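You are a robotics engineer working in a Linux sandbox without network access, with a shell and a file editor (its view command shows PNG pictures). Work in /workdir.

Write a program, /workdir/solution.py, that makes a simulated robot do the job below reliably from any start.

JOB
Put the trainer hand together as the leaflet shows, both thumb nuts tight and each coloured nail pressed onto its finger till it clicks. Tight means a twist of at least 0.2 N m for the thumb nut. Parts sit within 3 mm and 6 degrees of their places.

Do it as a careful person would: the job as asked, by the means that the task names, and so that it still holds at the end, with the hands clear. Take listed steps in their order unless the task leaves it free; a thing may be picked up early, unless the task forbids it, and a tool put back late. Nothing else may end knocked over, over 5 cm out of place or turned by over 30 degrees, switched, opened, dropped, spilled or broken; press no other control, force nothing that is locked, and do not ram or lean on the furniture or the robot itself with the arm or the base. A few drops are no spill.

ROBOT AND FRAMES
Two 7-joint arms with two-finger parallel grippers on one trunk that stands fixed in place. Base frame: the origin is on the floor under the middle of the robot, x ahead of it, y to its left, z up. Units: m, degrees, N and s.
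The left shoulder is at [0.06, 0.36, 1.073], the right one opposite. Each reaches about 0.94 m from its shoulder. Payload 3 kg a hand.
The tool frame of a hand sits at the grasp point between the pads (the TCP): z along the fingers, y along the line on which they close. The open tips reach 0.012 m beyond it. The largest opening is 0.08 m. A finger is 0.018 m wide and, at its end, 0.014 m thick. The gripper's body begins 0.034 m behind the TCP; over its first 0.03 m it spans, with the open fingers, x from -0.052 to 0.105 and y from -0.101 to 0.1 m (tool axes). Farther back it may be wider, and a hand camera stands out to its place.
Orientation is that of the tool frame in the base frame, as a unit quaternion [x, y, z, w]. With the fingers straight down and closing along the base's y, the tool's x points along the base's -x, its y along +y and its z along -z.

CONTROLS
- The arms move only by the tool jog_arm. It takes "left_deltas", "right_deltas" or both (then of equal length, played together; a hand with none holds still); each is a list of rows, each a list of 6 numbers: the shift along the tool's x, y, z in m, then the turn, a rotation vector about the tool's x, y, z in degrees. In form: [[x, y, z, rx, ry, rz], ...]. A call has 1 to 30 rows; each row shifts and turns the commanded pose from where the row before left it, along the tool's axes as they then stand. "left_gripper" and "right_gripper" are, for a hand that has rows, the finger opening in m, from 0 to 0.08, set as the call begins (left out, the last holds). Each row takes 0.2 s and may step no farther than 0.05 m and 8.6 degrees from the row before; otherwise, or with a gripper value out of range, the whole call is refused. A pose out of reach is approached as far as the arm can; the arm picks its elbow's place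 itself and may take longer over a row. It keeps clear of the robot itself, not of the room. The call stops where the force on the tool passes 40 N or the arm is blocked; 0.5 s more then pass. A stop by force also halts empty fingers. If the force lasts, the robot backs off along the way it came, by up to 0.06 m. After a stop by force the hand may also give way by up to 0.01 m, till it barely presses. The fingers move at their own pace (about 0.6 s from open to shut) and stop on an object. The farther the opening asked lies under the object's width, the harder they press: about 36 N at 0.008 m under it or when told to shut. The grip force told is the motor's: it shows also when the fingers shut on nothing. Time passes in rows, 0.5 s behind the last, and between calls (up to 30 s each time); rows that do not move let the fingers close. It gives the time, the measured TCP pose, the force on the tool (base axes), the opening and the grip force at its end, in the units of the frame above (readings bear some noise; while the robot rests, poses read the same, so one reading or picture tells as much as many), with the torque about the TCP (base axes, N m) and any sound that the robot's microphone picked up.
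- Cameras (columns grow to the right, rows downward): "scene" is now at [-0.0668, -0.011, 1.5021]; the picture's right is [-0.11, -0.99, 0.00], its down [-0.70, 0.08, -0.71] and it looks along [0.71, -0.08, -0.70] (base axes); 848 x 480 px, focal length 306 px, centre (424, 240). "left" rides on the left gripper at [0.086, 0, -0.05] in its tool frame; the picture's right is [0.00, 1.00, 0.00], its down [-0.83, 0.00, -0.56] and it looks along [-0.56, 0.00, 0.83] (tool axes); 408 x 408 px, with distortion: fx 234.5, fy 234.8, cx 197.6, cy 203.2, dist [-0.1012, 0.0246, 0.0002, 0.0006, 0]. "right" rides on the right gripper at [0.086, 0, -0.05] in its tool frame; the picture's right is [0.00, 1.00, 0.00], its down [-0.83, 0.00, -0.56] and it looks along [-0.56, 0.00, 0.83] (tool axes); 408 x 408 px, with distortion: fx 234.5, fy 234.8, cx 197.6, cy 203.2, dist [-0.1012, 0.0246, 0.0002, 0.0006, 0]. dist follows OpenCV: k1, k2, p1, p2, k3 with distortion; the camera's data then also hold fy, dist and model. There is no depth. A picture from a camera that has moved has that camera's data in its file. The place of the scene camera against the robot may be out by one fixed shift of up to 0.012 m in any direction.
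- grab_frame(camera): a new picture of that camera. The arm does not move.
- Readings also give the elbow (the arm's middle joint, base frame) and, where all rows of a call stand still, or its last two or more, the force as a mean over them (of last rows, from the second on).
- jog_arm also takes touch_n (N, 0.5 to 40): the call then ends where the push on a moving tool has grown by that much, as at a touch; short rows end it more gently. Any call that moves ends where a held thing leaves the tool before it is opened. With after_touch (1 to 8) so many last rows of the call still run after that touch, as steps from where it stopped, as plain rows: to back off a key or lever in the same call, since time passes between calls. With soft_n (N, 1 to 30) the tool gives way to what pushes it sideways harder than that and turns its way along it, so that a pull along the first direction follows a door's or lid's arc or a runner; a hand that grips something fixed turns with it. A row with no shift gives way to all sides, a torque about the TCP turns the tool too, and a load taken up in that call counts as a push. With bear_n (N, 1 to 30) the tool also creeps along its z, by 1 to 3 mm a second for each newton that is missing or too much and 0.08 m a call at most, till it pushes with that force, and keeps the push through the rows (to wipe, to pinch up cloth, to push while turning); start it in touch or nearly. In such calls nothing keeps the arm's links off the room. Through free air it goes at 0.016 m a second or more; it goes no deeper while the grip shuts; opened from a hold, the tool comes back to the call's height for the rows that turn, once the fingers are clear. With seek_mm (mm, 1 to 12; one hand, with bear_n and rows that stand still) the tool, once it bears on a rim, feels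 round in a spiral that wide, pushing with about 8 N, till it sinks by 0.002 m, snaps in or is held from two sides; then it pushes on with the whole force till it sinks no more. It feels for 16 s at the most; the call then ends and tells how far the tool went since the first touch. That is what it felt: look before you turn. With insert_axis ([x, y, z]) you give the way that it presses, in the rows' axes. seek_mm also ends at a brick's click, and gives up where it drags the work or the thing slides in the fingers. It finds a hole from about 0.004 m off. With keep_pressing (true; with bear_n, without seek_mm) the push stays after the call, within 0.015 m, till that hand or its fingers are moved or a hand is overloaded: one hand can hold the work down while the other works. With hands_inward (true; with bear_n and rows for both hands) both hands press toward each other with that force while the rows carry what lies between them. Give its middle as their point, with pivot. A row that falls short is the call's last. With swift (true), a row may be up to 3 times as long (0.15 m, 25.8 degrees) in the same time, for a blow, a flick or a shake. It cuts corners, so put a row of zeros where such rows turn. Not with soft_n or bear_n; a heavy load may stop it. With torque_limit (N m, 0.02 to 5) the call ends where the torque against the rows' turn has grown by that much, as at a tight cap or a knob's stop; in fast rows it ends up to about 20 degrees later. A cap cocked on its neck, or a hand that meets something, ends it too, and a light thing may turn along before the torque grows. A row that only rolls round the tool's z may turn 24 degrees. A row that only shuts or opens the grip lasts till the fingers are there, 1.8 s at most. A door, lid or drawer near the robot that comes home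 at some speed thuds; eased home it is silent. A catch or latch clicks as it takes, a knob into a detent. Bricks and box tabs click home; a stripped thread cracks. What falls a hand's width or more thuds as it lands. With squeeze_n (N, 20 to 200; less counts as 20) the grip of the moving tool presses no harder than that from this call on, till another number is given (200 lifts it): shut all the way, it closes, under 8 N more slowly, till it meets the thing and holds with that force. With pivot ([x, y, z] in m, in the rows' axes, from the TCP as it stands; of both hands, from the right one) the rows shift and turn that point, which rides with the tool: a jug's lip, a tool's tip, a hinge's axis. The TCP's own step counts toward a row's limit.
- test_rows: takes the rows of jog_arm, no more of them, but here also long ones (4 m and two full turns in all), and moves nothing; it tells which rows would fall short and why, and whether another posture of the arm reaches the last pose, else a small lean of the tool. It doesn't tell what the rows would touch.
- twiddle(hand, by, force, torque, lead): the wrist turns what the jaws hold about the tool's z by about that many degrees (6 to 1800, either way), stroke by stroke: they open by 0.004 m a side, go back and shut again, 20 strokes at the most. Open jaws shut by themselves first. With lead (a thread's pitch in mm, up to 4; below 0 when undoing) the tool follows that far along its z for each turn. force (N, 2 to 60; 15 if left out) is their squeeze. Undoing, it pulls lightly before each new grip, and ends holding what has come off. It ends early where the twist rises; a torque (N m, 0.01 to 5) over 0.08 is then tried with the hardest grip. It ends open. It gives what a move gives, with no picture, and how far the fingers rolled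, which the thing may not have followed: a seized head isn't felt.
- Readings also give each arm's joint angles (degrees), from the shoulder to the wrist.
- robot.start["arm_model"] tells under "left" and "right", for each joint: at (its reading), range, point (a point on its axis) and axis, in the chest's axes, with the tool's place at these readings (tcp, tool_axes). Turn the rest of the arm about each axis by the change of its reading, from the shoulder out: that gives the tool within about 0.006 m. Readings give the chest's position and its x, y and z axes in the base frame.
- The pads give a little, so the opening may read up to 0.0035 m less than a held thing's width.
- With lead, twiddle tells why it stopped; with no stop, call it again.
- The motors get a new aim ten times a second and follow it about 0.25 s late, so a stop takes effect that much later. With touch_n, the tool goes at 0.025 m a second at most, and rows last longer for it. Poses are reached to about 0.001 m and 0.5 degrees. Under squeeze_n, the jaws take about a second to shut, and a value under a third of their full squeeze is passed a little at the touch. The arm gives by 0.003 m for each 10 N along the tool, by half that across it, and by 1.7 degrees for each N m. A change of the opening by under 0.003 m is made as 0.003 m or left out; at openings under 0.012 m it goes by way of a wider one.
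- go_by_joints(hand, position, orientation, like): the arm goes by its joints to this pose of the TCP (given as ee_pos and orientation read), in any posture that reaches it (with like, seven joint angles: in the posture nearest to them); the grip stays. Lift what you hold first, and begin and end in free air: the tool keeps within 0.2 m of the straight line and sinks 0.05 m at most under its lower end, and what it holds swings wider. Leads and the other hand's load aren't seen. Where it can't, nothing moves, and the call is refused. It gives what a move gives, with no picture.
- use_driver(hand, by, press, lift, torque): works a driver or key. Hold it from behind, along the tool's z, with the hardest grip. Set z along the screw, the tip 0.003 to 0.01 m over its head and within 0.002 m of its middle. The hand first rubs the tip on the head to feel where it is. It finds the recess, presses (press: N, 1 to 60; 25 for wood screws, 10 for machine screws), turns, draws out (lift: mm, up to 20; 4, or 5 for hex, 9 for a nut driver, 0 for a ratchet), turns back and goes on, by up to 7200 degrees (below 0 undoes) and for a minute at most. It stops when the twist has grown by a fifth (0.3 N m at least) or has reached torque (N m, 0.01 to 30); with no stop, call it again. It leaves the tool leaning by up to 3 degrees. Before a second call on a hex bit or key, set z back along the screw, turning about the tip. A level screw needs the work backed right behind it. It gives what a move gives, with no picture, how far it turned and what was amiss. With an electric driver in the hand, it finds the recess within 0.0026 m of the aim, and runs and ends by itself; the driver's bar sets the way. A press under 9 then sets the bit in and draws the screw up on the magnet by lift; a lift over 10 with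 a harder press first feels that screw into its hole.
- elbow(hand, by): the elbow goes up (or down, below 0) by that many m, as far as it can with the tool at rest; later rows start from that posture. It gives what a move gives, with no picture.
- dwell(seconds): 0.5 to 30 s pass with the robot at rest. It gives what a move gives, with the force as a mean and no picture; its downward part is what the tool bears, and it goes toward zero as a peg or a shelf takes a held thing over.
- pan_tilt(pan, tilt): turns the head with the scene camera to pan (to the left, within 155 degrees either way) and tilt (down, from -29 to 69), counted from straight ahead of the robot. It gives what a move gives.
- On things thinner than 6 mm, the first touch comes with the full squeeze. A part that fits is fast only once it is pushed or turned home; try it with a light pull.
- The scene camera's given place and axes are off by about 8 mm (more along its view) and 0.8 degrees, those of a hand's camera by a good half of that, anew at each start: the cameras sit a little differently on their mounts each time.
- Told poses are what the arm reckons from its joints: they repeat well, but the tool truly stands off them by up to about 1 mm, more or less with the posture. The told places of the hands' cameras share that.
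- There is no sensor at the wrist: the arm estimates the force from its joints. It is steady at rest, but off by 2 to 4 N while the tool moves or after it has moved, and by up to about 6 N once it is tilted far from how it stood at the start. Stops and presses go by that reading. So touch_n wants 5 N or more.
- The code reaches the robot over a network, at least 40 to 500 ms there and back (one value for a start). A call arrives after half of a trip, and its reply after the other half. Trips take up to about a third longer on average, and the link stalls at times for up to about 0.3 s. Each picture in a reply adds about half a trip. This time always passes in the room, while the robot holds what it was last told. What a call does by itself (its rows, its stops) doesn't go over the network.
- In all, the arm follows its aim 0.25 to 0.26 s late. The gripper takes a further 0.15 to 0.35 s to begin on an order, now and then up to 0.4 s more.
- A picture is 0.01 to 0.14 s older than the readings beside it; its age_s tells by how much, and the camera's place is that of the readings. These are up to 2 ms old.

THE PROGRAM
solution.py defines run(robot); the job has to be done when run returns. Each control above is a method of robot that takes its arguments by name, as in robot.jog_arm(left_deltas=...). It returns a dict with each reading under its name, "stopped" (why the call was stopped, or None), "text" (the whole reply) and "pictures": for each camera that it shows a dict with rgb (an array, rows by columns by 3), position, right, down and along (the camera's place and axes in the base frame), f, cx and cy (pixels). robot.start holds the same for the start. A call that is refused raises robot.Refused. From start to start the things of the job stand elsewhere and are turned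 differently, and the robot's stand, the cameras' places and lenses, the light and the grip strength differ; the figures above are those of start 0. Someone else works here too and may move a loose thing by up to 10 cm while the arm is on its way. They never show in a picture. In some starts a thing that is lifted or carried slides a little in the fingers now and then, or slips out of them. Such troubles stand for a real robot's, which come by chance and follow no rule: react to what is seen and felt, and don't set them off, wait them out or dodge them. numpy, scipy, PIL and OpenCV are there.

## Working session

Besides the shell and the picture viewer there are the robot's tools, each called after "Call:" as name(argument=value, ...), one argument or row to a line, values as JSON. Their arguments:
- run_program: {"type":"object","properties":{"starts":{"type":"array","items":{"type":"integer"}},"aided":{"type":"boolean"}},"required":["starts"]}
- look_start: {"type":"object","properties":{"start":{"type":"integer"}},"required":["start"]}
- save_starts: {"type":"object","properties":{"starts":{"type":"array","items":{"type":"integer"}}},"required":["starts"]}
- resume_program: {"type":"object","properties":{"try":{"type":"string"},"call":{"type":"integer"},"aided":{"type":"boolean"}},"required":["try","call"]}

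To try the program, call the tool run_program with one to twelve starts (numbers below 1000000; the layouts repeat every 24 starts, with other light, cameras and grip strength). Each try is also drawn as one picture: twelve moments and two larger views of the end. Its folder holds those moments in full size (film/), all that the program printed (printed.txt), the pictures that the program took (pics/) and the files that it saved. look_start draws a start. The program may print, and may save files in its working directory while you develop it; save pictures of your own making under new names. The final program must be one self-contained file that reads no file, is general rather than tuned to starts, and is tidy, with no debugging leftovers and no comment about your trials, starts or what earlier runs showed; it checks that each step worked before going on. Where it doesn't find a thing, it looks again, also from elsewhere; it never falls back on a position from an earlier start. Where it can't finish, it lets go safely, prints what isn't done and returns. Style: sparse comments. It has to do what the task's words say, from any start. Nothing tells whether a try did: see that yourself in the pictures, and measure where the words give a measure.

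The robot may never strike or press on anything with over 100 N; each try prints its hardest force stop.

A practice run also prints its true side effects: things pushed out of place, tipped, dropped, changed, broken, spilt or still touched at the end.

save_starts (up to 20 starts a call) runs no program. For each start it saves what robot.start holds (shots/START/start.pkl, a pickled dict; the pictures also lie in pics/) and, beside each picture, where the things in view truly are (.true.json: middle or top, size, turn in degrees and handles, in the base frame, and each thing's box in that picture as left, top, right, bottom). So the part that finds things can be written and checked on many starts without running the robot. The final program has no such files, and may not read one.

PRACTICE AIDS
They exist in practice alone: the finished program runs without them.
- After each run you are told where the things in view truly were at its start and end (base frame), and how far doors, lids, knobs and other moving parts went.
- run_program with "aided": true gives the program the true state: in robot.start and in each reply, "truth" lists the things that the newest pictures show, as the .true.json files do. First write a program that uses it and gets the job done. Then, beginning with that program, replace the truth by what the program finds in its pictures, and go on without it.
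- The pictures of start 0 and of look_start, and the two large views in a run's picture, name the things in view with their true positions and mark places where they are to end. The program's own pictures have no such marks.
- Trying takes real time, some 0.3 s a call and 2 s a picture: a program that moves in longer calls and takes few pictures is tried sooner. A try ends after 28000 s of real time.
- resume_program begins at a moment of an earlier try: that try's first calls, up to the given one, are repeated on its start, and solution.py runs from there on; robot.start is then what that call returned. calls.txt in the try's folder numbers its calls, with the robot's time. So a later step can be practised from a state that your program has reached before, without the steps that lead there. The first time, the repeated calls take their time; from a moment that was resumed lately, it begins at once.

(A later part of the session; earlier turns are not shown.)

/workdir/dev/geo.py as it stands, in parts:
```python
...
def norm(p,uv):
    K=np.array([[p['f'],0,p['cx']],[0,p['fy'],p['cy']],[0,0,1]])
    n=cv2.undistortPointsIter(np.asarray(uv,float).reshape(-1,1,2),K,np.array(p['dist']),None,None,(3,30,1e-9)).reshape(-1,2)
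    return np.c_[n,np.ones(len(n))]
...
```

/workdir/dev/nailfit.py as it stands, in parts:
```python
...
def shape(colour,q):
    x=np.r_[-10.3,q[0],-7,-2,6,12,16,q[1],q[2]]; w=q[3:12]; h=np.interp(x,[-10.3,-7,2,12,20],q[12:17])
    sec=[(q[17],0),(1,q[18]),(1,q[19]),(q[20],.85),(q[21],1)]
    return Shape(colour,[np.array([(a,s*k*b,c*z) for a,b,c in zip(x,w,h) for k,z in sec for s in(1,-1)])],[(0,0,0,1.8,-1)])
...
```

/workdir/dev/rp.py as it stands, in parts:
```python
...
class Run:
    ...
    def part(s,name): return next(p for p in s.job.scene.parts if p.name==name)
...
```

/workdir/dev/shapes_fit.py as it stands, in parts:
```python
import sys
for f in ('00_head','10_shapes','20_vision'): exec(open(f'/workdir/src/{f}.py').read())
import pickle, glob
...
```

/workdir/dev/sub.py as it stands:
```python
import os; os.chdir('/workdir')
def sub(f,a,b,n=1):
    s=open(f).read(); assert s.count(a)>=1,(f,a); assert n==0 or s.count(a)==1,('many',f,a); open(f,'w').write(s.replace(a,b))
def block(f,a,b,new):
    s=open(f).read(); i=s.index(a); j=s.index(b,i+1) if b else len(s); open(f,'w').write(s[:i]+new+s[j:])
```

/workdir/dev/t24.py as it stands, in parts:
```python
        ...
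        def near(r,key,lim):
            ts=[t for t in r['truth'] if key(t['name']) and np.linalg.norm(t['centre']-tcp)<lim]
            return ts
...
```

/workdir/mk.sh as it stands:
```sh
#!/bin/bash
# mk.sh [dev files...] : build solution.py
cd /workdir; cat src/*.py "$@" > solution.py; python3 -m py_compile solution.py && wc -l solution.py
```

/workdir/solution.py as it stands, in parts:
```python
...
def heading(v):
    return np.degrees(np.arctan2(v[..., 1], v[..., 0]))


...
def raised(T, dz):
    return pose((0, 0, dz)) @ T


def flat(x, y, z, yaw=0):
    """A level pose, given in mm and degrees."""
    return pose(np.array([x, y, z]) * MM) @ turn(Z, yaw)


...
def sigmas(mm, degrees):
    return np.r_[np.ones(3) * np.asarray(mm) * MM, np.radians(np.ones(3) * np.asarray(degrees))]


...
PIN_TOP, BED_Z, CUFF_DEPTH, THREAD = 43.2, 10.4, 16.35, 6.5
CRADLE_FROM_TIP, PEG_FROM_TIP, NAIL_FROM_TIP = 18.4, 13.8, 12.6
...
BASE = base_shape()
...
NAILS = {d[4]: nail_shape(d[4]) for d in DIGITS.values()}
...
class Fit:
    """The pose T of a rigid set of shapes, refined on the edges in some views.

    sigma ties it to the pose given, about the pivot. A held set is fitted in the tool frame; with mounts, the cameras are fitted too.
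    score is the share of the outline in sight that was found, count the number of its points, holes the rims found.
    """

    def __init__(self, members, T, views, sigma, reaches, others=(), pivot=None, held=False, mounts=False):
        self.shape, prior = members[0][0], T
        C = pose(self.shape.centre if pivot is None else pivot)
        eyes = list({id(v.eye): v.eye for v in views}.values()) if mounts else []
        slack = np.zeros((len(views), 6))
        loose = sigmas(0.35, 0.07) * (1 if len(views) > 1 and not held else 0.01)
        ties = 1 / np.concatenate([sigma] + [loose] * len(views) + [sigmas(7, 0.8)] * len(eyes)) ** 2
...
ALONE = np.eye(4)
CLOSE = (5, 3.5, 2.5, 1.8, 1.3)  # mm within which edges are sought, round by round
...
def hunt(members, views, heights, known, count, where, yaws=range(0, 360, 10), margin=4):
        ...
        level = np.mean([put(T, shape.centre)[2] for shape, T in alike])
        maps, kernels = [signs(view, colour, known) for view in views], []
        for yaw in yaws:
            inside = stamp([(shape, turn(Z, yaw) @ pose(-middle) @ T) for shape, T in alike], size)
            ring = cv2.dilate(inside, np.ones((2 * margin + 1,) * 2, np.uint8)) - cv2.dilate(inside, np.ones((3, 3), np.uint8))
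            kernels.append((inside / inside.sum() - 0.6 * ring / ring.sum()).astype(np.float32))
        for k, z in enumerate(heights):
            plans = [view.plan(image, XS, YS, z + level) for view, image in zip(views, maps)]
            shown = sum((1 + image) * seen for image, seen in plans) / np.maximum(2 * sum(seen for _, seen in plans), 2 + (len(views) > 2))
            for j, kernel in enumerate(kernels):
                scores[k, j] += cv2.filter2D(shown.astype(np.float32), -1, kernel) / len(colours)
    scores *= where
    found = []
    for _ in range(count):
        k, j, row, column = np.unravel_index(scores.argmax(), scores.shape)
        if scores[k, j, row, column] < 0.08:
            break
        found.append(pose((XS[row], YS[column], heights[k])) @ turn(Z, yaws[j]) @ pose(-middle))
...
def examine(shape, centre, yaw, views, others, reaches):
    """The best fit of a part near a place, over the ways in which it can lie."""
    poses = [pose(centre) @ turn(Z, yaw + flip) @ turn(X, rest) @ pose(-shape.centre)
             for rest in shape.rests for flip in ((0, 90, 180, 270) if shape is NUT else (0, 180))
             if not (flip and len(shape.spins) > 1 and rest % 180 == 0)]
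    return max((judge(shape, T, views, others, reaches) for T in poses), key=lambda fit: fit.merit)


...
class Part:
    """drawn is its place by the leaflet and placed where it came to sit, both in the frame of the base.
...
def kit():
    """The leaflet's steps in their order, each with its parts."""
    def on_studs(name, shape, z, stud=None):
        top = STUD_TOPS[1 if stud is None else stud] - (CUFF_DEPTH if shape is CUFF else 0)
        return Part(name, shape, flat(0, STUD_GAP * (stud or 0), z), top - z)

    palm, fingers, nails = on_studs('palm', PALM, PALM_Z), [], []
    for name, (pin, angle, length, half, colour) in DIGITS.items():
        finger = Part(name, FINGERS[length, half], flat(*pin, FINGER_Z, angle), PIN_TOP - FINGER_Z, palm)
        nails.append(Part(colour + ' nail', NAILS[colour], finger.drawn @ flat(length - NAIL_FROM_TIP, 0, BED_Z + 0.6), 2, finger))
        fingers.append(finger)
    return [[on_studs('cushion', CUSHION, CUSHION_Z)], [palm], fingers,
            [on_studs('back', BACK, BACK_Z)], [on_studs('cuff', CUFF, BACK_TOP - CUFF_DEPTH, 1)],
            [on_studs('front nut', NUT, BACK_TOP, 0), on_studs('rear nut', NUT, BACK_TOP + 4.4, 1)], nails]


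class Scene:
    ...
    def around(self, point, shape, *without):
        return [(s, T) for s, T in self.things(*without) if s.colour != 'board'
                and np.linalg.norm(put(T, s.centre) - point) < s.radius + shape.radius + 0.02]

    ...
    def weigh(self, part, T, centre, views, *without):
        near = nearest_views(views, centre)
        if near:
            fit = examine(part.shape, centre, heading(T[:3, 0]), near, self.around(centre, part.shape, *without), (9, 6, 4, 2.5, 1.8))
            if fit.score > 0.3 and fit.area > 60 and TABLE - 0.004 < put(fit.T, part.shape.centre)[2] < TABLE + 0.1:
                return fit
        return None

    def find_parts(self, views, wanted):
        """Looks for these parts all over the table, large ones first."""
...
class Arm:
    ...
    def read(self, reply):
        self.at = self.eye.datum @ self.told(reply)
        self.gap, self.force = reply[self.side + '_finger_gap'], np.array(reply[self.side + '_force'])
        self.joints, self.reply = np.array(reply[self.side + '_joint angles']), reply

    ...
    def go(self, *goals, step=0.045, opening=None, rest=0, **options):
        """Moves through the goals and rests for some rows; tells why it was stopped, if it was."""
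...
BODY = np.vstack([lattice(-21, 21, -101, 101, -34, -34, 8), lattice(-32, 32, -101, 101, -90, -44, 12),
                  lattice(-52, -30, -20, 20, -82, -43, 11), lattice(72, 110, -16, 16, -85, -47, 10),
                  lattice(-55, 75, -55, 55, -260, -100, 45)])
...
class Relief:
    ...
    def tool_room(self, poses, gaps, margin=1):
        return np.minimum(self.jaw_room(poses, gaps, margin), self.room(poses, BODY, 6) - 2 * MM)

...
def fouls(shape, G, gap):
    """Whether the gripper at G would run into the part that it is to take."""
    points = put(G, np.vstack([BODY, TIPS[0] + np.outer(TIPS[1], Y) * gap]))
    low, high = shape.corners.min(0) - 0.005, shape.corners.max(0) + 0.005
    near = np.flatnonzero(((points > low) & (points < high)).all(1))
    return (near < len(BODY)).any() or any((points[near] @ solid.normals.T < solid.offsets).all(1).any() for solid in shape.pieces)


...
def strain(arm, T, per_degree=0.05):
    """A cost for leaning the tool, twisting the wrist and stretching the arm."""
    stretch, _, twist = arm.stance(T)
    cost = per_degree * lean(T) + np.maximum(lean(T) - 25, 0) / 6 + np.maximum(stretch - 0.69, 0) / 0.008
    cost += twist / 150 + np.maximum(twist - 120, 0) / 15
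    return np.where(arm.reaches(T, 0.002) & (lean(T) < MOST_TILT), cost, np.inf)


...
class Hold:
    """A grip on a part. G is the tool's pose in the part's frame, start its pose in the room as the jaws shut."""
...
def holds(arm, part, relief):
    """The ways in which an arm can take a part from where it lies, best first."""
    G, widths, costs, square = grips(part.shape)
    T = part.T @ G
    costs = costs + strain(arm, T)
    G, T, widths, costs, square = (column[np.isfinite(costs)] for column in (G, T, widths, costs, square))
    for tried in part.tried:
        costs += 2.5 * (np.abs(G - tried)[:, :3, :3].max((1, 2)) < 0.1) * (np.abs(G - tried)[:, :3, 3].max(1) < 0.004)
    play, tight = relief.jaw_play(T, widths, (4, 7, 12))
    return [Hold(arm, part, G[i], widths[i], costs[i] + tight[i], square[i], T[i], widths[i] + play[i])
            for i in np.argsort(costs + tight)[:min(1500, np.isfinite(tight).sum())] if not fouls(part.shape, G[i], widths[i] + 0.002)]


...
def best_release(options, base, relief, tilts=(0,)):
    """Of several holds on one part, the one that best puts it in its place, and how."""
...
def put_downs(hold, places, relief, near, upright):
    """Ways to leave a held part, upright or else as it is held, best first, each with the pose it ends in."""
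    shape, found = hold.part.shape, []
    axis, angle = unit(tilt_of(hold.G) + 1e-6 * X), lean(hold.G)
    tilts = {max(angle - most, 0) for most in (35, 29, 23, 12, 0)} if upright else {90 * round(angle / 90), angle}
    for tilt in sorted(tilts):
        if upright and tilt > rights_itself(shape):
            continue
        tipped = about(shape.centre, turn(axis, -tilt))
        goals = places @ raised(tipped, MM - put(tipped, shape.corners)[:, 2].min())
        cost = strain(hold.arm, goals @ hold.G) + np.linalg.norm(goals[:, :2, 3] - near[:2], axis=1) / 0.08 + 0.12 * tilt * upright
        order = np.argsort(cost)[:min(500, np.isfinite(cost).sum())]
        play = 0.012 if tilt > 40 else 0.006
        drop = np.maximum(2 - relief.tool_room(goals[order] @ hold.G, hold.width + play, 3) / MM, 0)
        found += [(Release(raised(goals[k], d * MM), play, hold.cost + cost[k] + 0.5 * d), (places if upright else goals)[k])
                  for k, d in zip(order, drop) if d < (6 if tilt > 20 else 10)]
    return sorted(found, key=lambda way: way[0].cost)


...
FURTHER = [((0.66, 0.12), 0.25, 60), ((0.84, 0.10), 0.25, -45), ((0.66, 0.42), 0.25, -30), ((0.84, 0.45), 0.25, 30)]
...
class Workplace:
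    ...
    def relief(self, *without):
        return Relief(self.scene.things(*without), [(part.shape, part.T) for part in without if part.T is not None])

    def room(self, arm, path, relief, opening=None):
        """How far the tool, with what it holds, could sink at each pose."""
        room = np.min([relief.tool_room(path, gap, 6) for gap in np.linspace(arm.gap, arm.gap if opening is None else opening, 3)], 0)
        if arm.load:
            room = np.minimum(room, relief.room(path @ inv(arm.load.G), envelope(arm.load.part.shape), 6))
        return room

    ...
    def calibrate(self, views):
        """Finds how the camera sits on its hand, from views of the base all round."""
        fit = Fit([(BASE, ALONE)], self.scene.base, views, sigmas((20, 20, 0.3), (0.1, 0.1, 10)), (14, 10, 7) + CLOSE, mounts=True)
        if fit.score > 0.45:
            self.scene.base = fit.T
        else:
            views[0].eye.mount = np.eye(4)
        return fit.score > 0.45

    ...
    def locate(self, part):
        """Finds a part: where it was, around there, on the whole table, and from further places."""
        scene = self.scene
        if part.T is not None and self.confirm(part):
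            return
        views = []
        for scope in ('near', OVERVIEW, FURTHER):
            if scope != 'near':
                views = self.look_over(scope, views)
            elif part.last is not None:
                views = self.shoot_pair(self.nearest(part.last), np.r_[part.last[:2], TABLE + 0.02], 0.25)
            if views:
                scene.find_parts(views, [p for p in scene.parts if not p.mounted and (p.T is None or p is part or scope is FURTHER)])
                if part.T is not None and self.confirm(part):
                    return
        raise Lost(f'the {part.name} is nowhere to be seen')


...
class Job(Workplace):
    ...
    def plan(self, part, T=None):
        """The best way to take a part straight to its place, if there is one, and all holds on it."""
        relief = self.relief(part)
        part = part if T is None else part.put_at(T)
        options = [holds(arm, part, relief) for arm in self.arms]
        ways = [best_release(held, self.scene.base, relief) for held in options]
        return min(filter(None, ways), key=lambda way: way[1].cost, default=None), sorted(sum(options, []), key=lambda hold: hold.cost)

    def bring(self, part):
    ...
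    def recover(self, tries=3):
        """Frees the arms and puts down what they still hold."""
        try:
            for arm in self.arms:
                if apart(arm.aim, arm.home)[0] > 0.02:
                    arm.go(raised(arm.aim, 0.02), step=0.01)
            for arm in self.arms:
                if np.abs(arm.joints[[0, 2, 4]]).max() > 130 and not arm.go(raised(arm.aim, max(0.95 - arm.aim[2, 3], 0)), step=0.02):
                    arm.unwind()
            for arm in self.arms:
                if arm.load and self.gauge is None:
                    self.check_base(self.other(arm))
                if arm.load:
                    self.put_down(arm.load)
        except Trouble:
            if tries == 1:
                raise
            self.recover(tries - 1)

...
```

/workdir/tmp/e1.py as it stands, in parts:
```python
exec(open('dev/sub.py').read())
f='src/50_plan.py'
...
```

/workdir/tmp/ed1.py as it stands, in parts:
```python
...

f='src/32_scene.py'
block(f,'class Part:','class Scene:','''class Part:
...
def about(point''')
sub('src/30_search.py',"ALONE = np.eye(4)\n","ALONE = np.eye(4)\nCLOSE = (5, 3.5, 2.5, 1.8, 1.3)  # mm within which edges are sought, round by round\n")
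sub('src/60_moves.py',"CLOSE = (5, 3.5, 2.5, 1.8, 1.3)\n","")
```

```bash
cd /workdir && python3 - <<'EOF'
exec(open('dev/sub.py').read())
V,S,C,P,M,J=('src/'+n+'.py' for n in ('20_vision','30_search','32_scene','50_plan','60_moves','70_job'))
sub(V,'''    sigma ties it to the pose given, about the pivot. A held set is fitted in the tool frame; with mounts, the cameras are fitted too.
    score is the share of the outline in sight that was found, count the number of its points, holes the rims found.
''','''    sigma ties it to the pose given, about the pivot. A held set is fitted in the tool frame; with mounts, the cameras
    are fitted too. score is the share of the outline in sight that was found, count its points, holes the rims found.
''')
sub(S,'''            shown = sum((1 + image) * seen for image, seen in plans) / np.maximum(2 * sum(seen for _, seen in plans), 2 + (len(views) > 2))
''','''            sightings = np.maximum(sum(seen for _, seen in plans), 1.5 if len(views) > 2 else 1)
            shown = sum((1 + image) * seen for image, seen in plans) / (2 * sightings)
''')
sub(C,'''        nails.append(Part(colour + ' nail', NAILS[colour], finger.drawn @ flat(length - NAIL_FROM_TIP, 0, BED_Z + 0.6), 2, finger))
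''','''        bed = finger.drawn @ flat(length - NAIL_FROM_TIP, 0, BED_Z + 0.6)
        nails.append(Part(colour + ' nail', NAILS[colour], bed, 2, finger))
''')
sub(C,'''            fit = examine(part.shape, centre, heading(T[:3, 0]), near, self.around(centre, part.shape, *without), (9, 6, 4, 2.5, 1.8))
''','''            others = self.around(centre, part.shape, *without)
            fit = examine(part.shape, centre, heading(T[:3, 0]), near, others, (9, 6, 4, 2.5, 1.8))
''')
sub(P,'''    return (near < len(BODY)).any() or any((points[near] @ solid.normals.T < solid.offsets).all(1).any() for solid in shape.pieces)
''','''    inside = ((points[near] @ solid.normals.T < solid.offsets).all(1).any() for solid in shape.pieces)
    return (near < len(BODY)).any() or any(inside)
''')
sub(P,'''    return [Hold(arm, part, G[i], widths[i], costs[i] + tight[i], square[i], T[i], widths[i] + play[i])
            for i in np.argsort(costs + tight)[:min(1500, np.isfinite(tight).sum())] if not fouls(part.shape, G[i], widths[i] + 0.002)]
''','''    order = np.argsort(costs + tight)[:min(1500, np.isfinite(tight).sum())]
    return [Hold(arm, part, G[i], widths[i], costs[i] + tight[i], square[i], T[i], widths[i] + play[i])
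            for i in order if not fouls(part.shape, G[i], widths[i] + 0.002)]
''')
sub(P,'''        cost = strain(hold.arm, goals @ hold.G) + np.linalg.norm(goals[:, :2, 3] - near[:2], axis=1) / 0.08 + 0.12 * tilt * upright
''','''        distance = np.linalg.norm(goals[:, :2, 3] - near[:2], axis=1)
        cost = strain(hold.arm, goals @ hold.G) + distance / 0.08 + 0.12 * tilt * upright
''')
sub(M,'''        room = np.min([relief.tool_room(path, gap, 6) for gap in np.linspace(arm.gap, arm.gap if opening is None else opening, 3)], 0)
''','''        gaps = np.linspace(arm.gap, arm.gap if opening is None else opening, 3)
        room = np.min([relief.tool_room(path, gap, 6) for gap in gaps], 0)
''')
sub(M,'''        fit = Fit([(BASE, ALONE)], self.scene.base, views, sigmas((20, 20, 0.3), (0.1, 0.1, 10)), (14, 10, 7) + CLOSE, mounts=True)
''','''        sigma = sigmas((20, 20, 0.3), (0.1, 0.1, 10))
        fit = Fit([(BASE, ALONE)], self.scene.base, views, sigma, (14, 10, 7) + CLOSE, mounts=True)
''')
sub(M,'''                scene.find_parts(views, [p for p in scene.parts if not p.mounted and (p.T is None or p is part or scope is FURTHER)])
''','''                loose = [p for p in scene.parts if not p.mounted]
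                scene.find_parts(views, [p for p in loose if p.T is None or p is part or scope is FURTHER])
''')
sub(J,'''        ways = [best_release(held, self.scene.base, relief) for held in options]
        return min(filter(None, ways), key=lambda way: way[1].cost, default=None), sorted(sum(options, []), key=lambda hold: hold.cost)
''','''        ways = filter(None, (best_release(held, self.scene.base, relief) for held in options))
        return min(ways, key=lambda way: way[1].cost, default=None), sorted(sum(options, []), key=lambda hold: hold.cost)
''')
sub(J,'''                if np.abs(arm.joints[[0, 2, 4]]).max() > 130 and not arm.go(raised(arm.aim, max(0.95 - arm.aim[2, 3], 0)), step=0.02):
''','''                wound_up = np.abs(arm.joints[[0, 2, 4]]).max() > 130
                if wound_up and not arm.go(raised(arm.aim, max(0.95 - arm.aim[2, 3], 0)), step=0.02):
''')
EOF
./mk.sh; cp -r src tmp/src_057; md5sum solution.py; tail -15 solution.py
```

```text
2108 solution.py
8f1426f33dd169d0638e7a24c0facc35  solution.py
                self.travel(arm, arm.home, alone=False)
            except Trouble as trouble:
                print(trouble)
                arm.go(raised(arm.aim, 0.08), step=0.02)


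def run(robot):
    job = Job(robot)
    try:
        job.assemble()
    except Exception as reason:
        print('Stopped:', repr(reason))
    job.leave()
    left = [part.name for part in job.scene.parts if not part.mounted]
    print('Not done: ' + ', '.join(left) if left else 'The trainer hand is together.')
```

Call:
run_program(
  starts=[144,145,146,147,148,149,150,151,152,153,154,155],
)

```text
start 144: the program ran to its end; ended at 1431 s after 786 calls; force stops 0; side effects: none; picture: runs/057_start144/film.png
truly, at the start (base frame, m): trainer hand base middle [0.79, -0.049, 0.777], turned -101.0 degrees; hand cushion middle [0.88, 0.118, 0.76], turned -90.0 degrees; trainer palm middle [0.878, 0.207, 0.766], turned -90.0 degrees; trainer hand back middle [0.878, 0.308, 0.76], turned -90.0 degrees; wrist cuff middle [0.715, 0.314, 0.755], turned 169.0 degrees; trainer thumb middle [0.788, -0.378, 0.762], turned -89.0 degrees; trainer medium finger middle [0.831, -0.223, 0.76], turned -110.0 degrees; trainer long finger middle [0.788, -0.278, 0.763], turned -89.0 degrees; trainer medium finger middle [0.789, -0.428, 0.763], turned -89.0 degrees; trainer short finger middle [0.787, -0.328, 0.762], turned -89.0 degrees; thumb nut middle [0.724, 0.145, 0.755], turned -45.0 degrees; thumb nut middle [0.789, 0.288, 0.755], turned 94.0 degrees; purple trainer nail middle [0.679, -0.329, 0.763], turned -89.0 degrees; red trainer nail middle [0.681, -0.429, 0.763], turned -89.0 degrees; teal trainer nail middle [0.678, -0.229, 0.763], turned -89.0 degrees; yellow trainer nail middle [0.679, -0.279, 0.763], turned -89.0 degrees
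truly, at the end (base frame, m): trainer hand base middle [0.737, -0.032, 0.777], turned -102.0 degrees; hand cushion middle [0.784, -0.054, 0.759], turned -102.0 degrees; trainer palm middle [0.785, -0.048, 0.775], turned -101.0 degrees; trainer hand back middle [0.785, -0.049, 0.791], turned -101.0 degrees; wrist cuff middle [0.822, -0.061, 0.791], turned 82.0 degrees; trainer thumb middle [0.77, 0.023, 0.781], turned -162.0 degrees; trainer medium finger middle [0.696, -0.052, 0.781], turned -95.0 degrees; trainer long finger middle [0.696, -0.02, 0.781], turned -108.0 degrees; trainer medium finger middle [0.711, 0.009, 0.781], turned -124.0 degrees; trainer short finger middle [0.7, -0.082, 0.781], turned -80.0 degrees; thumb nut middle [0.766, -0.05, 0.803], turned -76.0 degrees; thumb nut middle [0.821, -0.061, 0.808], turned 83.0 degrees; purple trainer nail middle [0.761, 0.05, 0.788], turned -159.0 degrees; red trainer nail middle [0.681, 0.029, 0.788], turned -124.0 degrees; teal trainer nail middle [0.655, -0.006, 0.788], turned -108.0 degrees; yellow trainer nail middle [0.66, -0.048, 0.788], turned -95.0 degrees
The trainer hand is together.

start 145: the program ran to its end; ended at 1511 s after 666 calls; force stops 0; side effects: none; picture: runs/057_start145/film.png
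truly, at the start (base frame, m): trainer hand base middle [0.738, 0.03, 0.777], turned -70.0 degrees; hand cushion middle [0.83, 0.218, 0.76], turned -90.0 degrees; trainer palm middle [0.828, 0.307, 0.766], turned -90.0 degrees; trainer hand back middle [0.828, 0.408, 0.76], turned -90.0 degrees; wrist cuff middle [0.716, 0.373, 0.758], turned 81.0 degrees; trainer thumb middle [0.814, -0.32, 0.762], turned -86.0 degrees; trainer medium finger middle [0.877, -0.295, 0.756], turned 11.0 degrees; trainer long finger middle [0.809, -0.22, 0.763], turned -86.0 degrees; trainer medium finger middle [0.818, -0.37, 0.763], turned -86.0 degrees; trainer short finger middle [0.811, -0.27, 0.762], turned -86.0 degrees; thumb nut middle [0.713, 0.294, 0.755], turned 84.0 degrees; thumb nut middle [0.675, 0.465, 0.749], turned 34.0 degrees; purple trainer nail middle [0.703, -0.277, 0.763], turned -86.0 degrees; red trainer nail middle [0.709, -0.377, 0.763], turned -86.0 degrees; teal trainer nail middle [0.697, -0.177, 0.763], turned -86.0 degrees; yellow trainer nail middle [0.7, -0.227, 0.763], turned -86.0 degrees
truly, at the end (base frame, m): trainer hand base middle [0.699, 0.035, 0.777], turned -70.0 degrees; hand cushion middle [0.75, 0.041, 0.759], turned -70.0 degrees; trainer palm middle [0.749, 0.046, 0.775], turned -70.0 degrees; trainer hand back middle [0.749, 0.045, 0.791], turned -70.0 degrees; wrist cuff middle [0.787, 0.053, 0.791], turned 110.0 degrees; trainer thumb middle [0.699, 0.1, 0.781], turned -131.0 degrees; trainer medium finger middle [0.674, -0.002, 0.781], turned -64.0 degrees; trainer long finger middle [0.657, 0.026, 0.781], turned -77.0 degrees; trainer medium finger middle [0.656, 0.056, 0.781], turned -92.0 degrees; trainer short finger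 middle [0.693, -0.026, 0.781], turned -48.0 degrees; thumb nut middle [0.733, 0.035, 0.803], turned -5.0 degrees; thumb nut middle [0.786, 0.054, 0.808], turned 10.0 degrees; purple trainer nail middle [0.677, 0.119, 0.788], turned -128.0 degrees; red trainer nail middle [0.62, 0.057, 0.788], turned -88.0 degrees; teal trainer nail middle [0.614, 0.016, 0.788], turned -79.0 degrees; yellow trainer nail middle [0.641, -0.018, 0.788], turned -63.0 degrees
truly, parts that move: pink mailer right front ear turns from 90 (shut) to 0 (open) degrees: -0 at the start, -0 to -0 on the way, -0 at the end; pink mailer front wall turns from 90 (shut) to 0 (open) degrees: 0 at the start, 0 to 0 on the way, 0 at the end
The trainer hand is together.

start 146: the program ran to its end; ended at 1327 s after 710 calls; force stops 1, the hardest at 40 N; side effects: none; picture: runs/057_start146/film.png
truly, at the start (base frame, m): trainer hand base middle [0.768, -0.022, 0.777], turned -92.0 degrees; hand cushion middle [0.827, 0.192, 0.76], turned -93.0 degrees; trainer palm middle [0.83, 0.281, 0.766], turned -93.0 degrees; trainer hand back middle [0.835, 0.382, 0.76], turned -93.0 degrees; wrist cuff middle [0.659, 0.373, 0.755], turned 127.0 degrees; trainer thumb middle [0.81, -0.36, 0.762], turned -90.0 degrees; trainer medium finger middle [0.777, -0.152, 0.749], turned 178.0 degrees; trainer long finger middle [0.811, -0.26, 0.763], turned -90.0 degrees; trainer medium finger middle [0.638, -0.36, 0.748], turned -5.0 degrees; trainer short finger middle [0.809, -0.31, 0.762], turned -90.0 degrees; thumb nut middle [0.717, 0.267, 0.755], turned 34.0 degrees; thumb nut middle [0.713, 0.205, 0.755], turned 0.0 degrees; purple trainer nail middle [0.701, -0.31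, 0.763], turned -90.0 degrees; red trainer nail middle [0.701, -0.41, 0.763], turned -90.0 degrees; teal trainer nail middle [0.701, -0.21, 0.763], turned -90.0 degrees; yellow trainer nail middle [0.701, -0.26, 0.763], turned -90.0 degrees
truly, at the end (base frame, m): trainer hand base middle [0.671, 0.027, 0.777], turned -91.0 degrees; hand cushion middle [0.721, 0.014, 0.759], turned -92.0 degrees; trainer palm middle [0.72, 0.018, 0.775], turned -91.0 degrees; trainer hand back middle [0.72, 0.019, 0.791], turned -91.0 degrees; wrist cuff middle [0.759, 0.013, 0.791], turned -93.0 degrees; trainer thumb middle [0.693, 0.086, 0.781], turned -153.0 degrees; trainer medium finger middle [0.634, 0.0, 0.781], turned -85.0 degrees; trainer long finger middle [0.627, 0.032, 0.781], turned -99.0 degrees; trainer medium finger middle [0.637, 0.063, 0.781], turned -114.0 degrees; trainer short finger middle [0.643, -0.028, 0.781], turned -70.0 degrees; thumb nut middle [0.759, 0.013, 0.808], turned -26.0 degrees; thumb nut middle [0.703, 0.014, 0.803], turned -11.0 degrees; purple trainer nail middle [0.68, 0.112, 0.788], turned -154.0 degrees; red trainer nail middle [0.604, 0.078, 0.788], turned -114.0 degrees; teal trainer nail middle [0.585, 0.039, 0.788], turned -97.0 degrees; yellow trainer nail middle [0.598, -0.003, 0.788], turned -85.0 degrees
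The trainer hand is together.

start 147: the program ran to its end; ended at 1521 s after 734 calls; force stops 0; side effects: none; picture: runs/057_start147/film.png
truly, at the start (base frame, m): trainer hand base middle [0.785, -0.063, 0.777], turned -89.0 degrees; hand cushion middle [0.808, 0.113, 0.76], turned -85.0 degrees; trainer palm middle [0.799, 0.202, 0.766], turned -85.0 degrees; trainer hand back middle [0.79, 0.303, 0.76], turned -85.0 degrees; wrist cuff middle [0.669, 0.307, 0.758], turned 61.0 degrees; trainer thumb middle [0.81, -0.41, 0.762], turned -90.0 degrees; trainer medium finger middle [0.803, -0.249, 0.763], turned -119.0 degrees; trainer long finger middle [0.811, -0.31, 0.763], turned -90.0 degrees; trainer medium finger middle [0.643, -0.395, 0.749], turned -85.0 degrees; trainer short finger middle [0.809, -0.36, 0.762], turned -90.0 degrees; thumb nut middle [0.652, 0.209, 0.755], turned -172.0 degrees; thumb nut middle [0.675, 0.159, 0.755], turned -49.0 degrees; purple trainer nail middle [0.701, -0.36, 0.763], turned -90.0 degrees; red trainer nail middle [0.701, -0.46, 0.763], turned -90.0 degrees; teal trainer nail middle [0.701, -0.26, 0.763], turned -90.0 degrees; yellow trainer nail middle [0.701, -0.31, 0.763], turned -90.0 degrees
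truly, at the end (base frame, m): trainer hand base middle [0.676, -0.052, 0.777], turned -89.0 degrees; hand cushion middle [0.726, -0.064, 0.759], turned -90.0 degrees; trainer palm middle [0.726, -0.058, 0.775], turned -89.0 degrees; trainer hand back middle [0.725, -0.059, 0.791], turned -89.0 degrees; wrist cuff middle [0.764, -0.063, 0.791], turned 91.0 degrees; trainer thumb middle [0.696, 0.009, 0.781], turned -150.0 degrees; trainer medium finger middle [0.641, -0.08, 0.781], turned -81.0 degrees; trainer long finger middle [0.633, -0.049, 0.781], turned -95.0 degrees; trainer medium finger middle [0.641, -0.019, 0.781], turned -109.0 degrees; trainer short finger middle [0.65, -0.108, 0.781], turned -67.0 degrees; thumb nut middle [0.764, -0.063, 0.808], turned 159.0 degrees; thumb nut middle [0.708, -0.064, 0.803], turned -74.0 degrees; purple trainer nail middle [0.682, 0.034, 0.788], turned -151.0 degrees; red trainer nail middle [0.607, -0.007, 0.788], turned -109.0 degrees; teal trainer nail middle [0.59, -0.045, 0.788], turned -94.0 degrees; yellow trainer nail middle [0.605, -0.086, 0.788], turned -81.0 degrees
The trainer hand is together.

start 148: the program ran to its end; ended at 1284 s after 697 calls; force stops 0; side effects: none; picture: runs/057_start148/film.png
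truly, at the start (base frame, m): trainer hand base middle [0.766, -0.093, 0.777], turned -91.0 degrees; hand cushion middle [0.812, 0.105, 0.76], turned -95.0 degrees; trainer palm middle [0.819, 0.194, 0.766], turned -95.0 degrees; trainer hand back middle [0.828, 0.295, 0.76], turned -95.0 degrees; wrist cuff middle [0.674, 0.359, 0.755], turned 75.0 degrees; trainer thumb middle [0.815, -0.414, 0.762], turned -91.0 degrees; trainer medium finger middle [0.815, -0.266, 0.763], turned 69.0 degrees; trainer long finger middle [0.818, -0.314, 0.763], turned -91.0 degrees; trainer medium finger middle [0.814, -0.464, 0.763], turned -91.0 degrees; trainer short finger middle [0.816, -0.364, 0.762], turned -91.0 degrees; thumb nut middle [0.686, 0.244, 0.755], turned -8.0 degrees; thumb nut middle [0.72, 0.159, 0.755], turned -9.0 degrees; purple trainer nail middle [0.708, -0.362, 0.763], turned -91.0 degrees; red trainer nail middle [0.706, -0.462, 0.763], turned -91.0 degrees; teal trainer nail middle [0.71, -0.262, 0.763], turned -91.0 degrees; yellow trainer nail middle [0.709, -0.312, 0.763], turned -91.0 degrees
truly, at the end (base frame, m): trainer hand base middle [0.67, -0.047, 0.777], turned -91.0 degrees; hand cushion middle [0.72, -0.06, 0.759], turned -91.0 degrees; trainer palm middle [0.72, -0.054, 0.775], turned -90.0 degrees; trainer hand back middle [0.72, -0.054, 0.791], turned -91.0 degrees; wrist cuff middle [0.758, -0.06, 0.791], turned 89.0 degrees; trainer thumb middle [0.691, 0.012, 0.781], turned -150.0 degrees; trainer medium finger middle [0.634, -0.073, 0.781], turned -85.0 degrees; trainer long finger middle [0.627, -0.043, 0.781], turned -98.0 degrees; trainer medium finger middle [0.636, -0.013, 0.781], turned -112.0 degrees; trainer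 short finger middle [0.643, -0.102, 0.781], turned -71.0 degrees; thumb nut middle [0.702, -0.059, 0.803], turned -44.0 degrees; thumb nut middle [0.758, -0.06, 0.808], turned -1.0 degrees; purple trainer nail middle [0.677, 0.038, 0.788], turned -150.0 degrees; red trainer nail middle [0.602, 0.001, 0.788], turned -112.0 degrees; teal trainer nail middle [0.584, -0.036, 0.788], turned -99.0 degrees; yellow trainer nail middle [0.598, -0.076, 0.788], turned -85.0 degrees
The trainer hand is together.

start 149: the program ran to its end; ended at 1277 s after 685 calls; force stops 0; side effects: none; picture: runs/057_start149/film.png
truly, at the start (base frame, m): trainer hand base middle [0.734, -0.016, 0.777], turned -71.0 degrees; hand cushion middle [0.839, 0.196, 0.76], turned -86.0 degrees; trainer palm middle [0.831, 0.285, 0.766], turned -86.0 degrees; trainer hand back middle [0.823, 0.386, 0.76], turned -86.0 degrees; wrist cuff middle [0.681, 0.379, 0.758], turned 91.0 degrees; trainer thumb middle [0.798, -0.416, 0.761], turned -26.0 degrees; trainer medium finger middle [0.903, -0.334, 0.756], turned -154.0 degrees; trainer long finger middle [0.822, -0.266, 0.763], turned -89.0 degrees; trainer medium finger middle [0.644, -0.366, 0.748], turned 177.0 degrees; trainer short finger middle [0.82, -0.341, 0.763], turned 88.0 degrees; thumb nut middle [0.677, 0.259, 0.755], turned -152.0 degrees; thumb nut middle [0.73, 0.285, 0.755], turned 157.0 degrees; purple trainer nail middle [0.713, -0.317, 0.763], turned -89.0 degrees; red trainer nail middle [0.714, -0.417, 0.763], turned -89.0 degrees; teal trainer nail middle [0.712, -0.217, 0.763], turned -89.0 degrees; yellow trainer nail middle [0.712, -0.267, 0.763], turned -89.0 degrees
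truly, at the end (base frame, m): trainer hand base middle [0.696, 0.021, 0.777], turned -73.0 degrees; hand cushion middle [0.749, 0.025, 0.759], turned -73.0 degrees; trainer palm middle [0.746, 0.029, 0.775], turned -72.0 degrees; trainer hand back middle [0.746, 0.029, 0.791], turned -73.0 degrees; wrist cuff middle [0.784, 0.036, 0.791], turned -73.0 degrees; trainer thumb middle [0.699, 0.085, 0.781], turned -134.0 degrees; trainer medium finger middle [0.67, -0.016, 0.781], turned -66.0 degrees; trainer long finger middle [0.654, 0.012, 0.781], turned -80.0 degrees; trainer medium finger middle [0.654, 0.043, 0.781], turned -93.0 degrees; trainer short finger middle [0.688, -0.039, 0.781], turned -53.0 degrees; thumb nut middle [0.731, 0.019, 0.803], turned -178.0 degrees; thumb nut middle [0.784, 0.035, 0.808], turned 116.0 degrees; purple trainer nail middle [0.678, 0.105, 0.788], turned -136.0 degrees; red trainer nail middle [0.618, 0.045, 0.788], turned -96.0 degrees; teal trainer nail middle [0.612, 0.005, 0.788], turned -83.0 degrees; yellow trainer nail middle [0.637, -0.032, 0.788], turned -64.0 degrees
The trainer hand is together.

start 150: the program ran to its end; ended at 1255 s after 715 calls; force stops 0; side effects: none; picture: runs/057_start150/film.png
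truly, at the start (base frame, m): trainer hand base middle [0.768, -0.025, 0.777], turned -82.0 degrees; hand cushion middle [0.837, 0.165, 0.76], turned -87.0 degrees; trainer palm middle [0.83, 0.254, 0.766], turned -87.0 degrees; trainer hand back middle [0.825, 0.355, 0.76], turned -87.0 degrees; wrist cuff middle [0.653, 0.334, 0.755], turned -2.0 degrees; trainer thumb middle [0.639, -0.411, 0.748], turned 144.0 degrees; trainer medium finger middle [0.81, -0.21, 0.763], turned -90.0 degrees; trainer long finger middle [0.797, -0.256, 0.763], turned 104.0 degrees; trainer medium finger middle [0.796, -0.416, 0.763], turned -81.0 degrees; trainer short finger middle [0.758, -0.33, 0.756], turned 166.0 degrees; thumb nut middle [0.66, 0.248, 0.749], turned -176.0 degrees; thumb nut middle [0.708, 0.288, 0.755], turned 151.0 degrees; purple trainer nail middle [0.701, -0.31, 0.763], turned -90.0 degrees; red trainer nail middle [0.701, -0.41, 0.763], turned -90.0 degrees; teal trainer nail middle [0.701, -0.21, 0.763], turned -90.0 degrees; yellow trainer nail middle [0.701, -0.26, 0.763], turned -90.0 degrees
truly, at the end (base frame, m): trainer hand base middle [0.685, -0.041, 0.777], turned -82.0 degrees; hand cushion middle [0.736, -0.046, 0.759], turned -82.0 degrees; trainer palm middle [0.735, -0.041, 0.775], turned -82.0 degrees; trainer hand back middle [0.734, -0.041, 0.791], turned -82.0 degrees; wrist cuff middle [0.774, -0.04, 0.791], turned -82.0 degrees; trainer thumb middle [0.697, 0.021, 0.781], turned -143.0 degrees; trainer medium finger middle [0.653, -0.073, 0.781], turned -75.0 degrees; trainer long finger middle [0.641, -0.043, 0.781], turned -90.0 degrees; trainer medium finger middle [0.646, -0.013, 0.781], turned -103.0 degrees; trainer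 short finger middle [0.667, -0.1, 0.781], turned -61.0 degrees; thumb nut middle [0.773, -0.041, 0.808], turned -108.0 degrees; thumb nut middle [0.718, -0.049, 0.803], turned 109.0 degrees; purple trainer nail middle [0.68, 0.044, 0.788], turned -145.0 degrees; red trainer nail middle [0.61, -0.004, 0.788], turned -102.0 degrees; teal trainer nail middle [0.598, -0.043, 0.788], turned -91.0 degrees; yellow trainer nail middle [0.618, -0.082, 0.788], turned -75.0 degrees
The trainer hand is together.

start 151: the program ran to its end; ended at 1733 s after 887 calls; force stops 0; side effects: hand nail1 on the floor; picture: runs/057_start151/film.png
truly, at the start (base frame, m): trainer hand base middle [0.742, -0.022, 0.777], turned -99.0 degrees; hand cushion middle [0.82, 0.152, 0.76], turned -90.0 degrees; trainer palm middle [0.819, 0.242, 0.766], turned -90.0 degrees; trainer hand back middle [0.819, 0.343, 0.76], turned -90.0 degrees; wrist cuff middle [0.609, 0.288, 0.75], turned -86.0 degrees; trainer thumb middle [0.743, -0.363, 0.762], turned -92.0 degrees; trainer medium finger middle [0.775, -0.168, 0.748], turned -88.0 degrees; trainer long finger middle [0.747, -0.263, 0.763], turned -92.0 degrees; trainer medium finger middle [0.742, -0.413, 0.763], turned -92.0 degrees; trainer short finger middle [0.744, -0.313, 0.762], turned -92.0 degrees; thumb nut middle [0.708, 0.174, 0.755], turned -66.0 degrees; thumb nut middle [0.659, 0.374, 0.755], turned -87.0 degrees; purple trainer nail middle [0.636, -0.31, 0.763], turned -92.0 degrees; red trainer nail middle [0.634, -0.41, 0.763], turned -92.0 degrees; teal trainer nail middle [0.639, -0.21, 0.763], turned -92.0 degrees; yellow trainer nail middle [0.638, -0.26, 0.763], turned -92.0 degrees
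truly, at the end (base frame, m): trainer hand base middle [0.689, -0.015, 0.777], turned -99.0 degrees; hand cushion middle [0.737, -0.034, 0.759], turned 81.0 degrees; trainer palm middle [0.738, -0.028, 0.775], turned -99.0 degrees; trainer hand back middle [0.737, -0.029, 0.791], turned -99.0 degrees; wrist cuff middle [0.774, -0.04, 0.791], turned 81.0 degrees; trainer thumb middle [0.72, 0.041, 0.781], turned -159.0 degrees; trainer medium finger middle [0.65, -0.035, 0.781], turned -92.0 degrees; trainer long finger middle [0.648, -0.003, 0.781], turned -105.0 degrees; trainer medium finger middle [0.661, 0.024, 0.781], turned -119.0 degrees; trainer short finger middle [0.655, -0.065, 0.781], turned -77.0 degrees; thumb nut middle [0.719, -0.031, 0.803], turned -118.0 degrees; thumb nut middle [0.774, -0.04, 0.808], turned -146.0 degrees; teal trainer nail middle [0.606, 0.008, 0.788], turned -105.0 degrees; yellow trainer nail middle [0.613, -0.034, 0.788], turned -92.0 degrees; blue trainer nail middle [0.627, -0.071, 0.788], turned -80.0 degrees; right trainer hand board middle [0.717, -0.312, 0.751], turned -92.0 degrees
truly, parts that move: pink mailer front wall turns from 90 (shut) to 0 (open) degrees: 0 at the start, 0 to 0 on the way, 0 at the end; pink mailer right front ear turns from 90 (shut) to 0 (open) degrees: -0 at the start, -0 to -0 on the way, -0 at the end; pink mailer left front ear turns from 90 (shut) to 0 (open) degrees: -0 at the start, -0 to -0 on the way, -0 at the end; nail bar stool seat turns from 0 (shut) to 360 (open) degrees: 0 at the start, 0 to 0 on the way, 0 at the end
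the part slipped out of the grip
the part slipped out of the grip
the red nail is nowhere to be seen
the red nail is nowhere to be seen
the red nail is nowhere to be seen
Not done: red nail

start 152: the program ran to its end; ended at 1983 s after 918 calls; force stops 0; side effects: none; picture: runs/057_start152/film.png
truly, at the start (base frame, m): trainer hand base middle [0.756, -0.026, 0.777], turned -80.0 degrees; hand cushion middle [0.842, 0.146, 0.76], turned -89.0 degrees; trainer palm middle [0.839, 0.236, 0.766], turned -89.0 degrees; trainer hand back middle [0.837, 0.337, 0.76], turned -89.0 degrees; wrist cuff middle [0.652, 0.295, 0.75], turned -101.0 degrees; trainer thumb middle [0.821, -0.406, 0.763], turned -141.0 degrees; trainer medium finger middle [0.909, -0.393, 0.752], turned 163.0 degrees; trainer long finger middle [0.796, -0.274, 0.763], turned 85.0 degrees; trainer medium finger middle [0.651, -0.33, 0.748], turned 7.0 degrees; trainer short finger middle [0.811, -0.319, 0.762], turned 89.0 degrees; thumb nut middle [0.748, 0.305, 0.755], turned -135.0 degrees; thumb nut middle [0.654, 0.198, 0.747], turned -149.0 degrees; purple trainer nail middle [0.701, -0.31, 0.763], turned -90.0 degrees; teal trainer nail middle [0.701, -0.21, 0.763], turned -90.0 degrees; yellow trainer nail middle [0.701, -0.26, 0.763], turned -90.0 degrees; left trainer hand board middle [0.792, 0.248, 0.747], turned -89.0 degrees
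truly, at the end (base frame, m): trainer hand base middle [0.695, -0.03, 0.777], turned -72.0 degrees; hand cushion middle [0.747, -0.025, 0.759], turned -72.0 degrees; trainer palm middle [0.744, -0.021, 0.775], turned -72.0 degrees; trainer hand back middle [0.745, -0.021, 0.791], turned -72.0 degrees; wrist cuff middle [0.782, -0.014, 0.791], turned -72.0 degrees; trainer thumb middle [0.696, 0.033, 0.781], turned -132.0 degrees; trainer medium finger middle [0.669, -0.067, 0.781], turned -66.0 degrees; trainer long finger middle [0.652, -0.04, 0.781], turned -78.0 degrees; trainer medium finger middle [0.652, -0.008, 0.781], turned -94.0 degrees; trainer short finger middle [0.687, -0.091, 0.781], turned -52.0 degrees; thumb nut middle [0.729, -0.032, 0.803], turned -160.0 degrees; thumb nut middle [0.782, -0.014, 0.808], turned 163.0 degrees; purple trainer nail middle [0.675, 0.053, 0.788], turned -133.0 degrees; red trainer nail middle [0.615, -0.006, 0.788], turned -93.0 degrees; teal trainer nail middle [0.61, -0.048, 0.788], turned -78.0 degrees; yellow trainer nail middle [0.636, -0.082, 0.788], turned -66.0 degrees
truly, parts that move: pink mailer front wall turns from 90 (shut) to 0 (open) degrees: 0 at the start, 0 to 0 on the way, 0 at the end; pink mailer right front ear turns from 90 (shut) to 0 (open) degrees: -0 at the start, -0 to -0 on the way, -0 at the end; pink mailer left front ear turns from 90 (shut) to 0 (open) degrees: -0 at the start, -0 to -0 on the way, -0 at the end; nail bar stool seat turns from 0 (shut) to 360 (open) degrees: 0 at the start, 0 to 0 on the way, 0 at the end
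the part slipped out of the grip
the part slipped out of the grip
The trainer hand is together.

start 153: the program ran to its end; ended at 1331 s after 690 calls; force stops 0; side effects: none; picture: runs/057_start153/film.png
truly, at the start (base frame, m): trainer hand base middle [0.752, 0.114, 0.777], turned -88.0 degrees; hand cushion middle [0.83, 0.268, 0.76], turned -90.0 degrees; trainer palm middle [0.828, 0.357, 0.766], turned -90.0 degrees; trainer hand back middle [0.828, 0.458, 0.76], turned -90.0 degrees; wrist cuff middle [0.665, 0.518, 0.75], turned 52.0 degrees; trainer thumb middle [0.813, -0.281, 0.762], turned -91.0 degrees; trainer medium finger middle [0.772, -0.357, 0.755], turned 39.0 degrees; trainer long finger middle [0.83, -0.194, 0.763], turned 91.0 degrees; trainer medium finger middle [0.64, -0.238, 0.748], turned 152.0 degrees; trainer short finger middle [0.8, -0.24, 0.763], turned 88.0 degrees; thumb nut middle [0.66, 0.442, 0.751], turned -75.0 degrees; thumb nut middle [0.653, 0.292, 0.747], turned 175.0 degrees; purple trainer nail middle [0.706, -0.229, 0.763], turned -91.0 degrees; red trainer nail middle [0.704, -0.329, 0.763], turned -91.0 degrees; teal trainer nail middle [0.707, -0.129, 0.763], turned -91.0 degrees; yellow trainer nail middle [0.707, -0.179, 0.763], turned -91.0 degrees
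truly, at the end (base frame, m): trainer hand base middle [0.672, 0.034, 0.777], turned -88.0 degrees; hand cushion middle [0.722, 0.024, 0.759], turned -88.0 degrees; trainer palm middle [0.722, 0.029, 0.775], turned -88.0 degrees; trainer hand back middle [0.722, 0.028, 0.791], turned -88.0 degrees; wrist cuff middle [0.761, 0.025, 0.791], turned 91.0 degrees; trainer thumb middle [0.691, 0.095, 0.781], turned -148.0 degrees; trainer medium finger middle [0.637, 0.067, 0.781], turned -110.0 degrees; trainer long finger middle [0.629, 0.037, 0.781], turned -96.0 degrees; trainer medium finger middle [0.637, 0.006, 0.781], turned -82.0 degrees; trainer short finger middle [0.648, -0.022, 0.781], turned -67.0 degrees; thumb nut middle [0.76, 0.025, 0.808], turned 131.0 degrees; thumb nut middle [0.704, 0.023, 0.803], turned 84.0 degrees; purple trainer nail middle [0.676, 0.12, 0.788], turned -149.0 degrees; red trainer nail middle [0.603, 0.08, 0.788], turned -111.0 degrees; teal trainer nail middle [0.586, 0.041, 0.788], turned -96.0 degrees; yellow trainer nail middle [0.601, 0.001, 0.788], turned -81.0 degrees
The trainer hand is together.

start 154: the program ran to its end; ended at 1509 s after 811 calls; force stops 1, the hardest at 40 N; side effects: none; picture: runs/057_start154/film.png
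truly, at the start (base frame, m): trainer hand base middle [0.779, -0.02, 0.777], turned -89.0 degrees; hand cushion middle [0.824, 0.188, 0.76], turned -90.0 degrees; trainer palm middle [0.822, 0.277, 0.766], turned -90.0 degrees; trainer hand back middle [0.821, 0.378, 0.76], turned -90.0 degrees; wrist cuff middle [0.721, 0.419, 0.755], turned -134.0 degrees; trainer thumb middle [0.813, -0.358, 0.762], turned -88.0 degrees; trainer medium finger middle [0.9, -0.456, 0.748], turned -97.0 degrees; trainer long finger middle [0.789, -0.238, 0.762], turned -150.0 degrees; trainer medium finger middle [0.815, -0.408, 0.763], turned -88.0 degrees; trainer short finger middle [0.641, -0.364, 0.752], turned 121.0 degrees; thumb nut middle [0.913, 0.217, 0.747], turned 7.0 degrees; thumb nut middle [0.731, 0.239, 0.755], turned 5.0 degrees; purple trainer nail middle [0.703, -0.311, 0.763], turned -88.0 degrees; red trainer nail middle [0.706, -0.411, 0.763], turned -88.0 degrees; teal trainer nail middle [0.7, -0.211, 0.763], turned -88.0 degrees; yellow trainer nail middle [0.702, -0.261, 0.763], turned -88.0 degrees
truly, at the end (base frame, m): trainer hand base middle [0.677, 0.026, 0.777], turned -88.0 degrees; hand cushion middle [0.727, 0.016, 0.759], turned -89.0 degrees; trainer palm middle [0.727, 0.02, 0.775], turned -87.0 degrees; trainer hand back middle [0.726, 0.02, 0.791], turned -88.0 degrees; wrist cuff middle [0.765, 0.016, 0.791], turned -88.0 degrees; trainer thumb middle [0.696, 0.086, 0.781], turned -151.0 degrees; trainer medium finger middle [0.641, -0.003, 0.781], turned -83.0 degrees; trainer long finger middle [0.633, 0.029, 0.781], turned -97.0 degrees; trainer medium finger middle [0.641, 0.059, 0.781], turned -111.0 degrees; trainer short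 finger middle [0.652, -0.031, 0.781], turned -69.0 degrees; thumb nut middle [0.709, 0.015, 0.803], turned 38.0 degrees; thumb nut middle [0.765, 0.016, 0.808], turned -38.0 degrees; purple trainer nail middle [0.682, 0.112, 0.788], turned -149.0 degrees; red trainer nail middle [0.607, 0.072, 0.788], turned -111.0 degrees; teal trainer nail middle [0.59, 0.035, 0.788], turned -96.0 degrees; yellow trainer nail middle [0.605, -0.007, 0.788], turned -82.0 degrees
truly, parts that move: pink mailer front wall turns from 90 (shut) to 0 (open) degrees: 0 at the start, 0 to 0 on the way, 0 at the end; pink mailer right front ear turns from 90 (shut) to 0 (open) degrees: -0 at the start, -0 to -0 on the way, -0 at the end
the part slipped out of the grip
the part slipped out of the grip
The trainer hand is together.

start 155: the program ran to its end; ended at 1314 s after 675 calls; force stops 0; side effects: none; picture: runs/057_start155/film.png
truly, at the start (base frame, m): trainer hand base middle [0.762, 0.028, 0.777], turned -111.0 degrees; hand cushion middle [0.828, 0.223, 0.76], turned -87.0 degrees; trainer palm middle [0.821, 0.312, 0.766], turned -87.0 degrees; trainer hand back middle [0.815, 0.413, 0.76], turned -87.0 degrees; wrist cuff middle [0.655, 0.388, 0.755], turned -57.0 degrees; trainer thumb middle [0.81, -0.323, 0.759], turned -71.0 degrees; trainer medium finger middle [0.764, -0.163, 0.763], turned 102.0 degrees; trainer long finger middle [0.765, -0.219, 0.763], turned -94.0 degrees; trainer medium finger middle [0.753, -0.368, 0.763], turned -94.0 degrees; trainer short finger middle [0.76, -0.269, 0.762], turned -94.0 degrees; thumb nut middle [0.727, 0.424, 0.755], turned -67.0 degrees; thumb nut middle [0.656, 0.253, 0.751],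 turned -74.0 degrees; purple trainer nail middle [0.652, -0.26, 0.763], turned -94.0 degrees; red trainer nail middle [0.645, -0.36, 0.763], turned -94.0 degrees; teal trainer nail middle [0.66, -0.161, 0.763], turned -94.0 degrees; yellow trainer nail middle [0.656, -0.211, 0.763], turned -94.0 degrees
truly, at the end (base frame, m): trainer hand base middle [0.697, 0.008, 0.777], turned -111.0 degrees; hand cushion middle [0.74, -0.021, 0.759], turned -111.0 degrees; trainer palm middle [0.741, -0.016, 0.775], turned -111.0 degrees; trainer hand back middle [0.741, -0.016, 0.791], turned -112.0 degrees; wrist cuff middle [0.775, -0.036, 0.791], turned -111.0 degrees; trainer thumb middle [0.738, 0.056, 0.781], turned -172.0 degrees; trainer medium finger middle [0.653, -0.004, 0.781], turned -106.0 degrees; trainer long finger middle [0.658, 0.028, 0.781], turned -118.0 degrees; trainer medium finger middle [0.677, 0.052, 0.781], turned -132.0 degrees; trainer short finger middle [0.651, -0.034, 0.781], turned -92.0 degrees; thumb nut middle [0.722, -0.015, 0.803], turned -108.0 degrees; thumb nut middle [0.775, -0.035, 0.808], turned 17.0 degrees; purple trainer nail middle [0.735, 0.085, 0.788], turned -173.0 degrees; red trainer nail middle [0.65, 0.076, 0.788], turned -131.0 degrees; teal trainer nail middle [0.62, 0.048, 0.788], turned -120.0 degrees; yellow trainer nail middle [0.618, 0.005, 0.788], turned -102.0 degrees
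The trainer hand is together.
```

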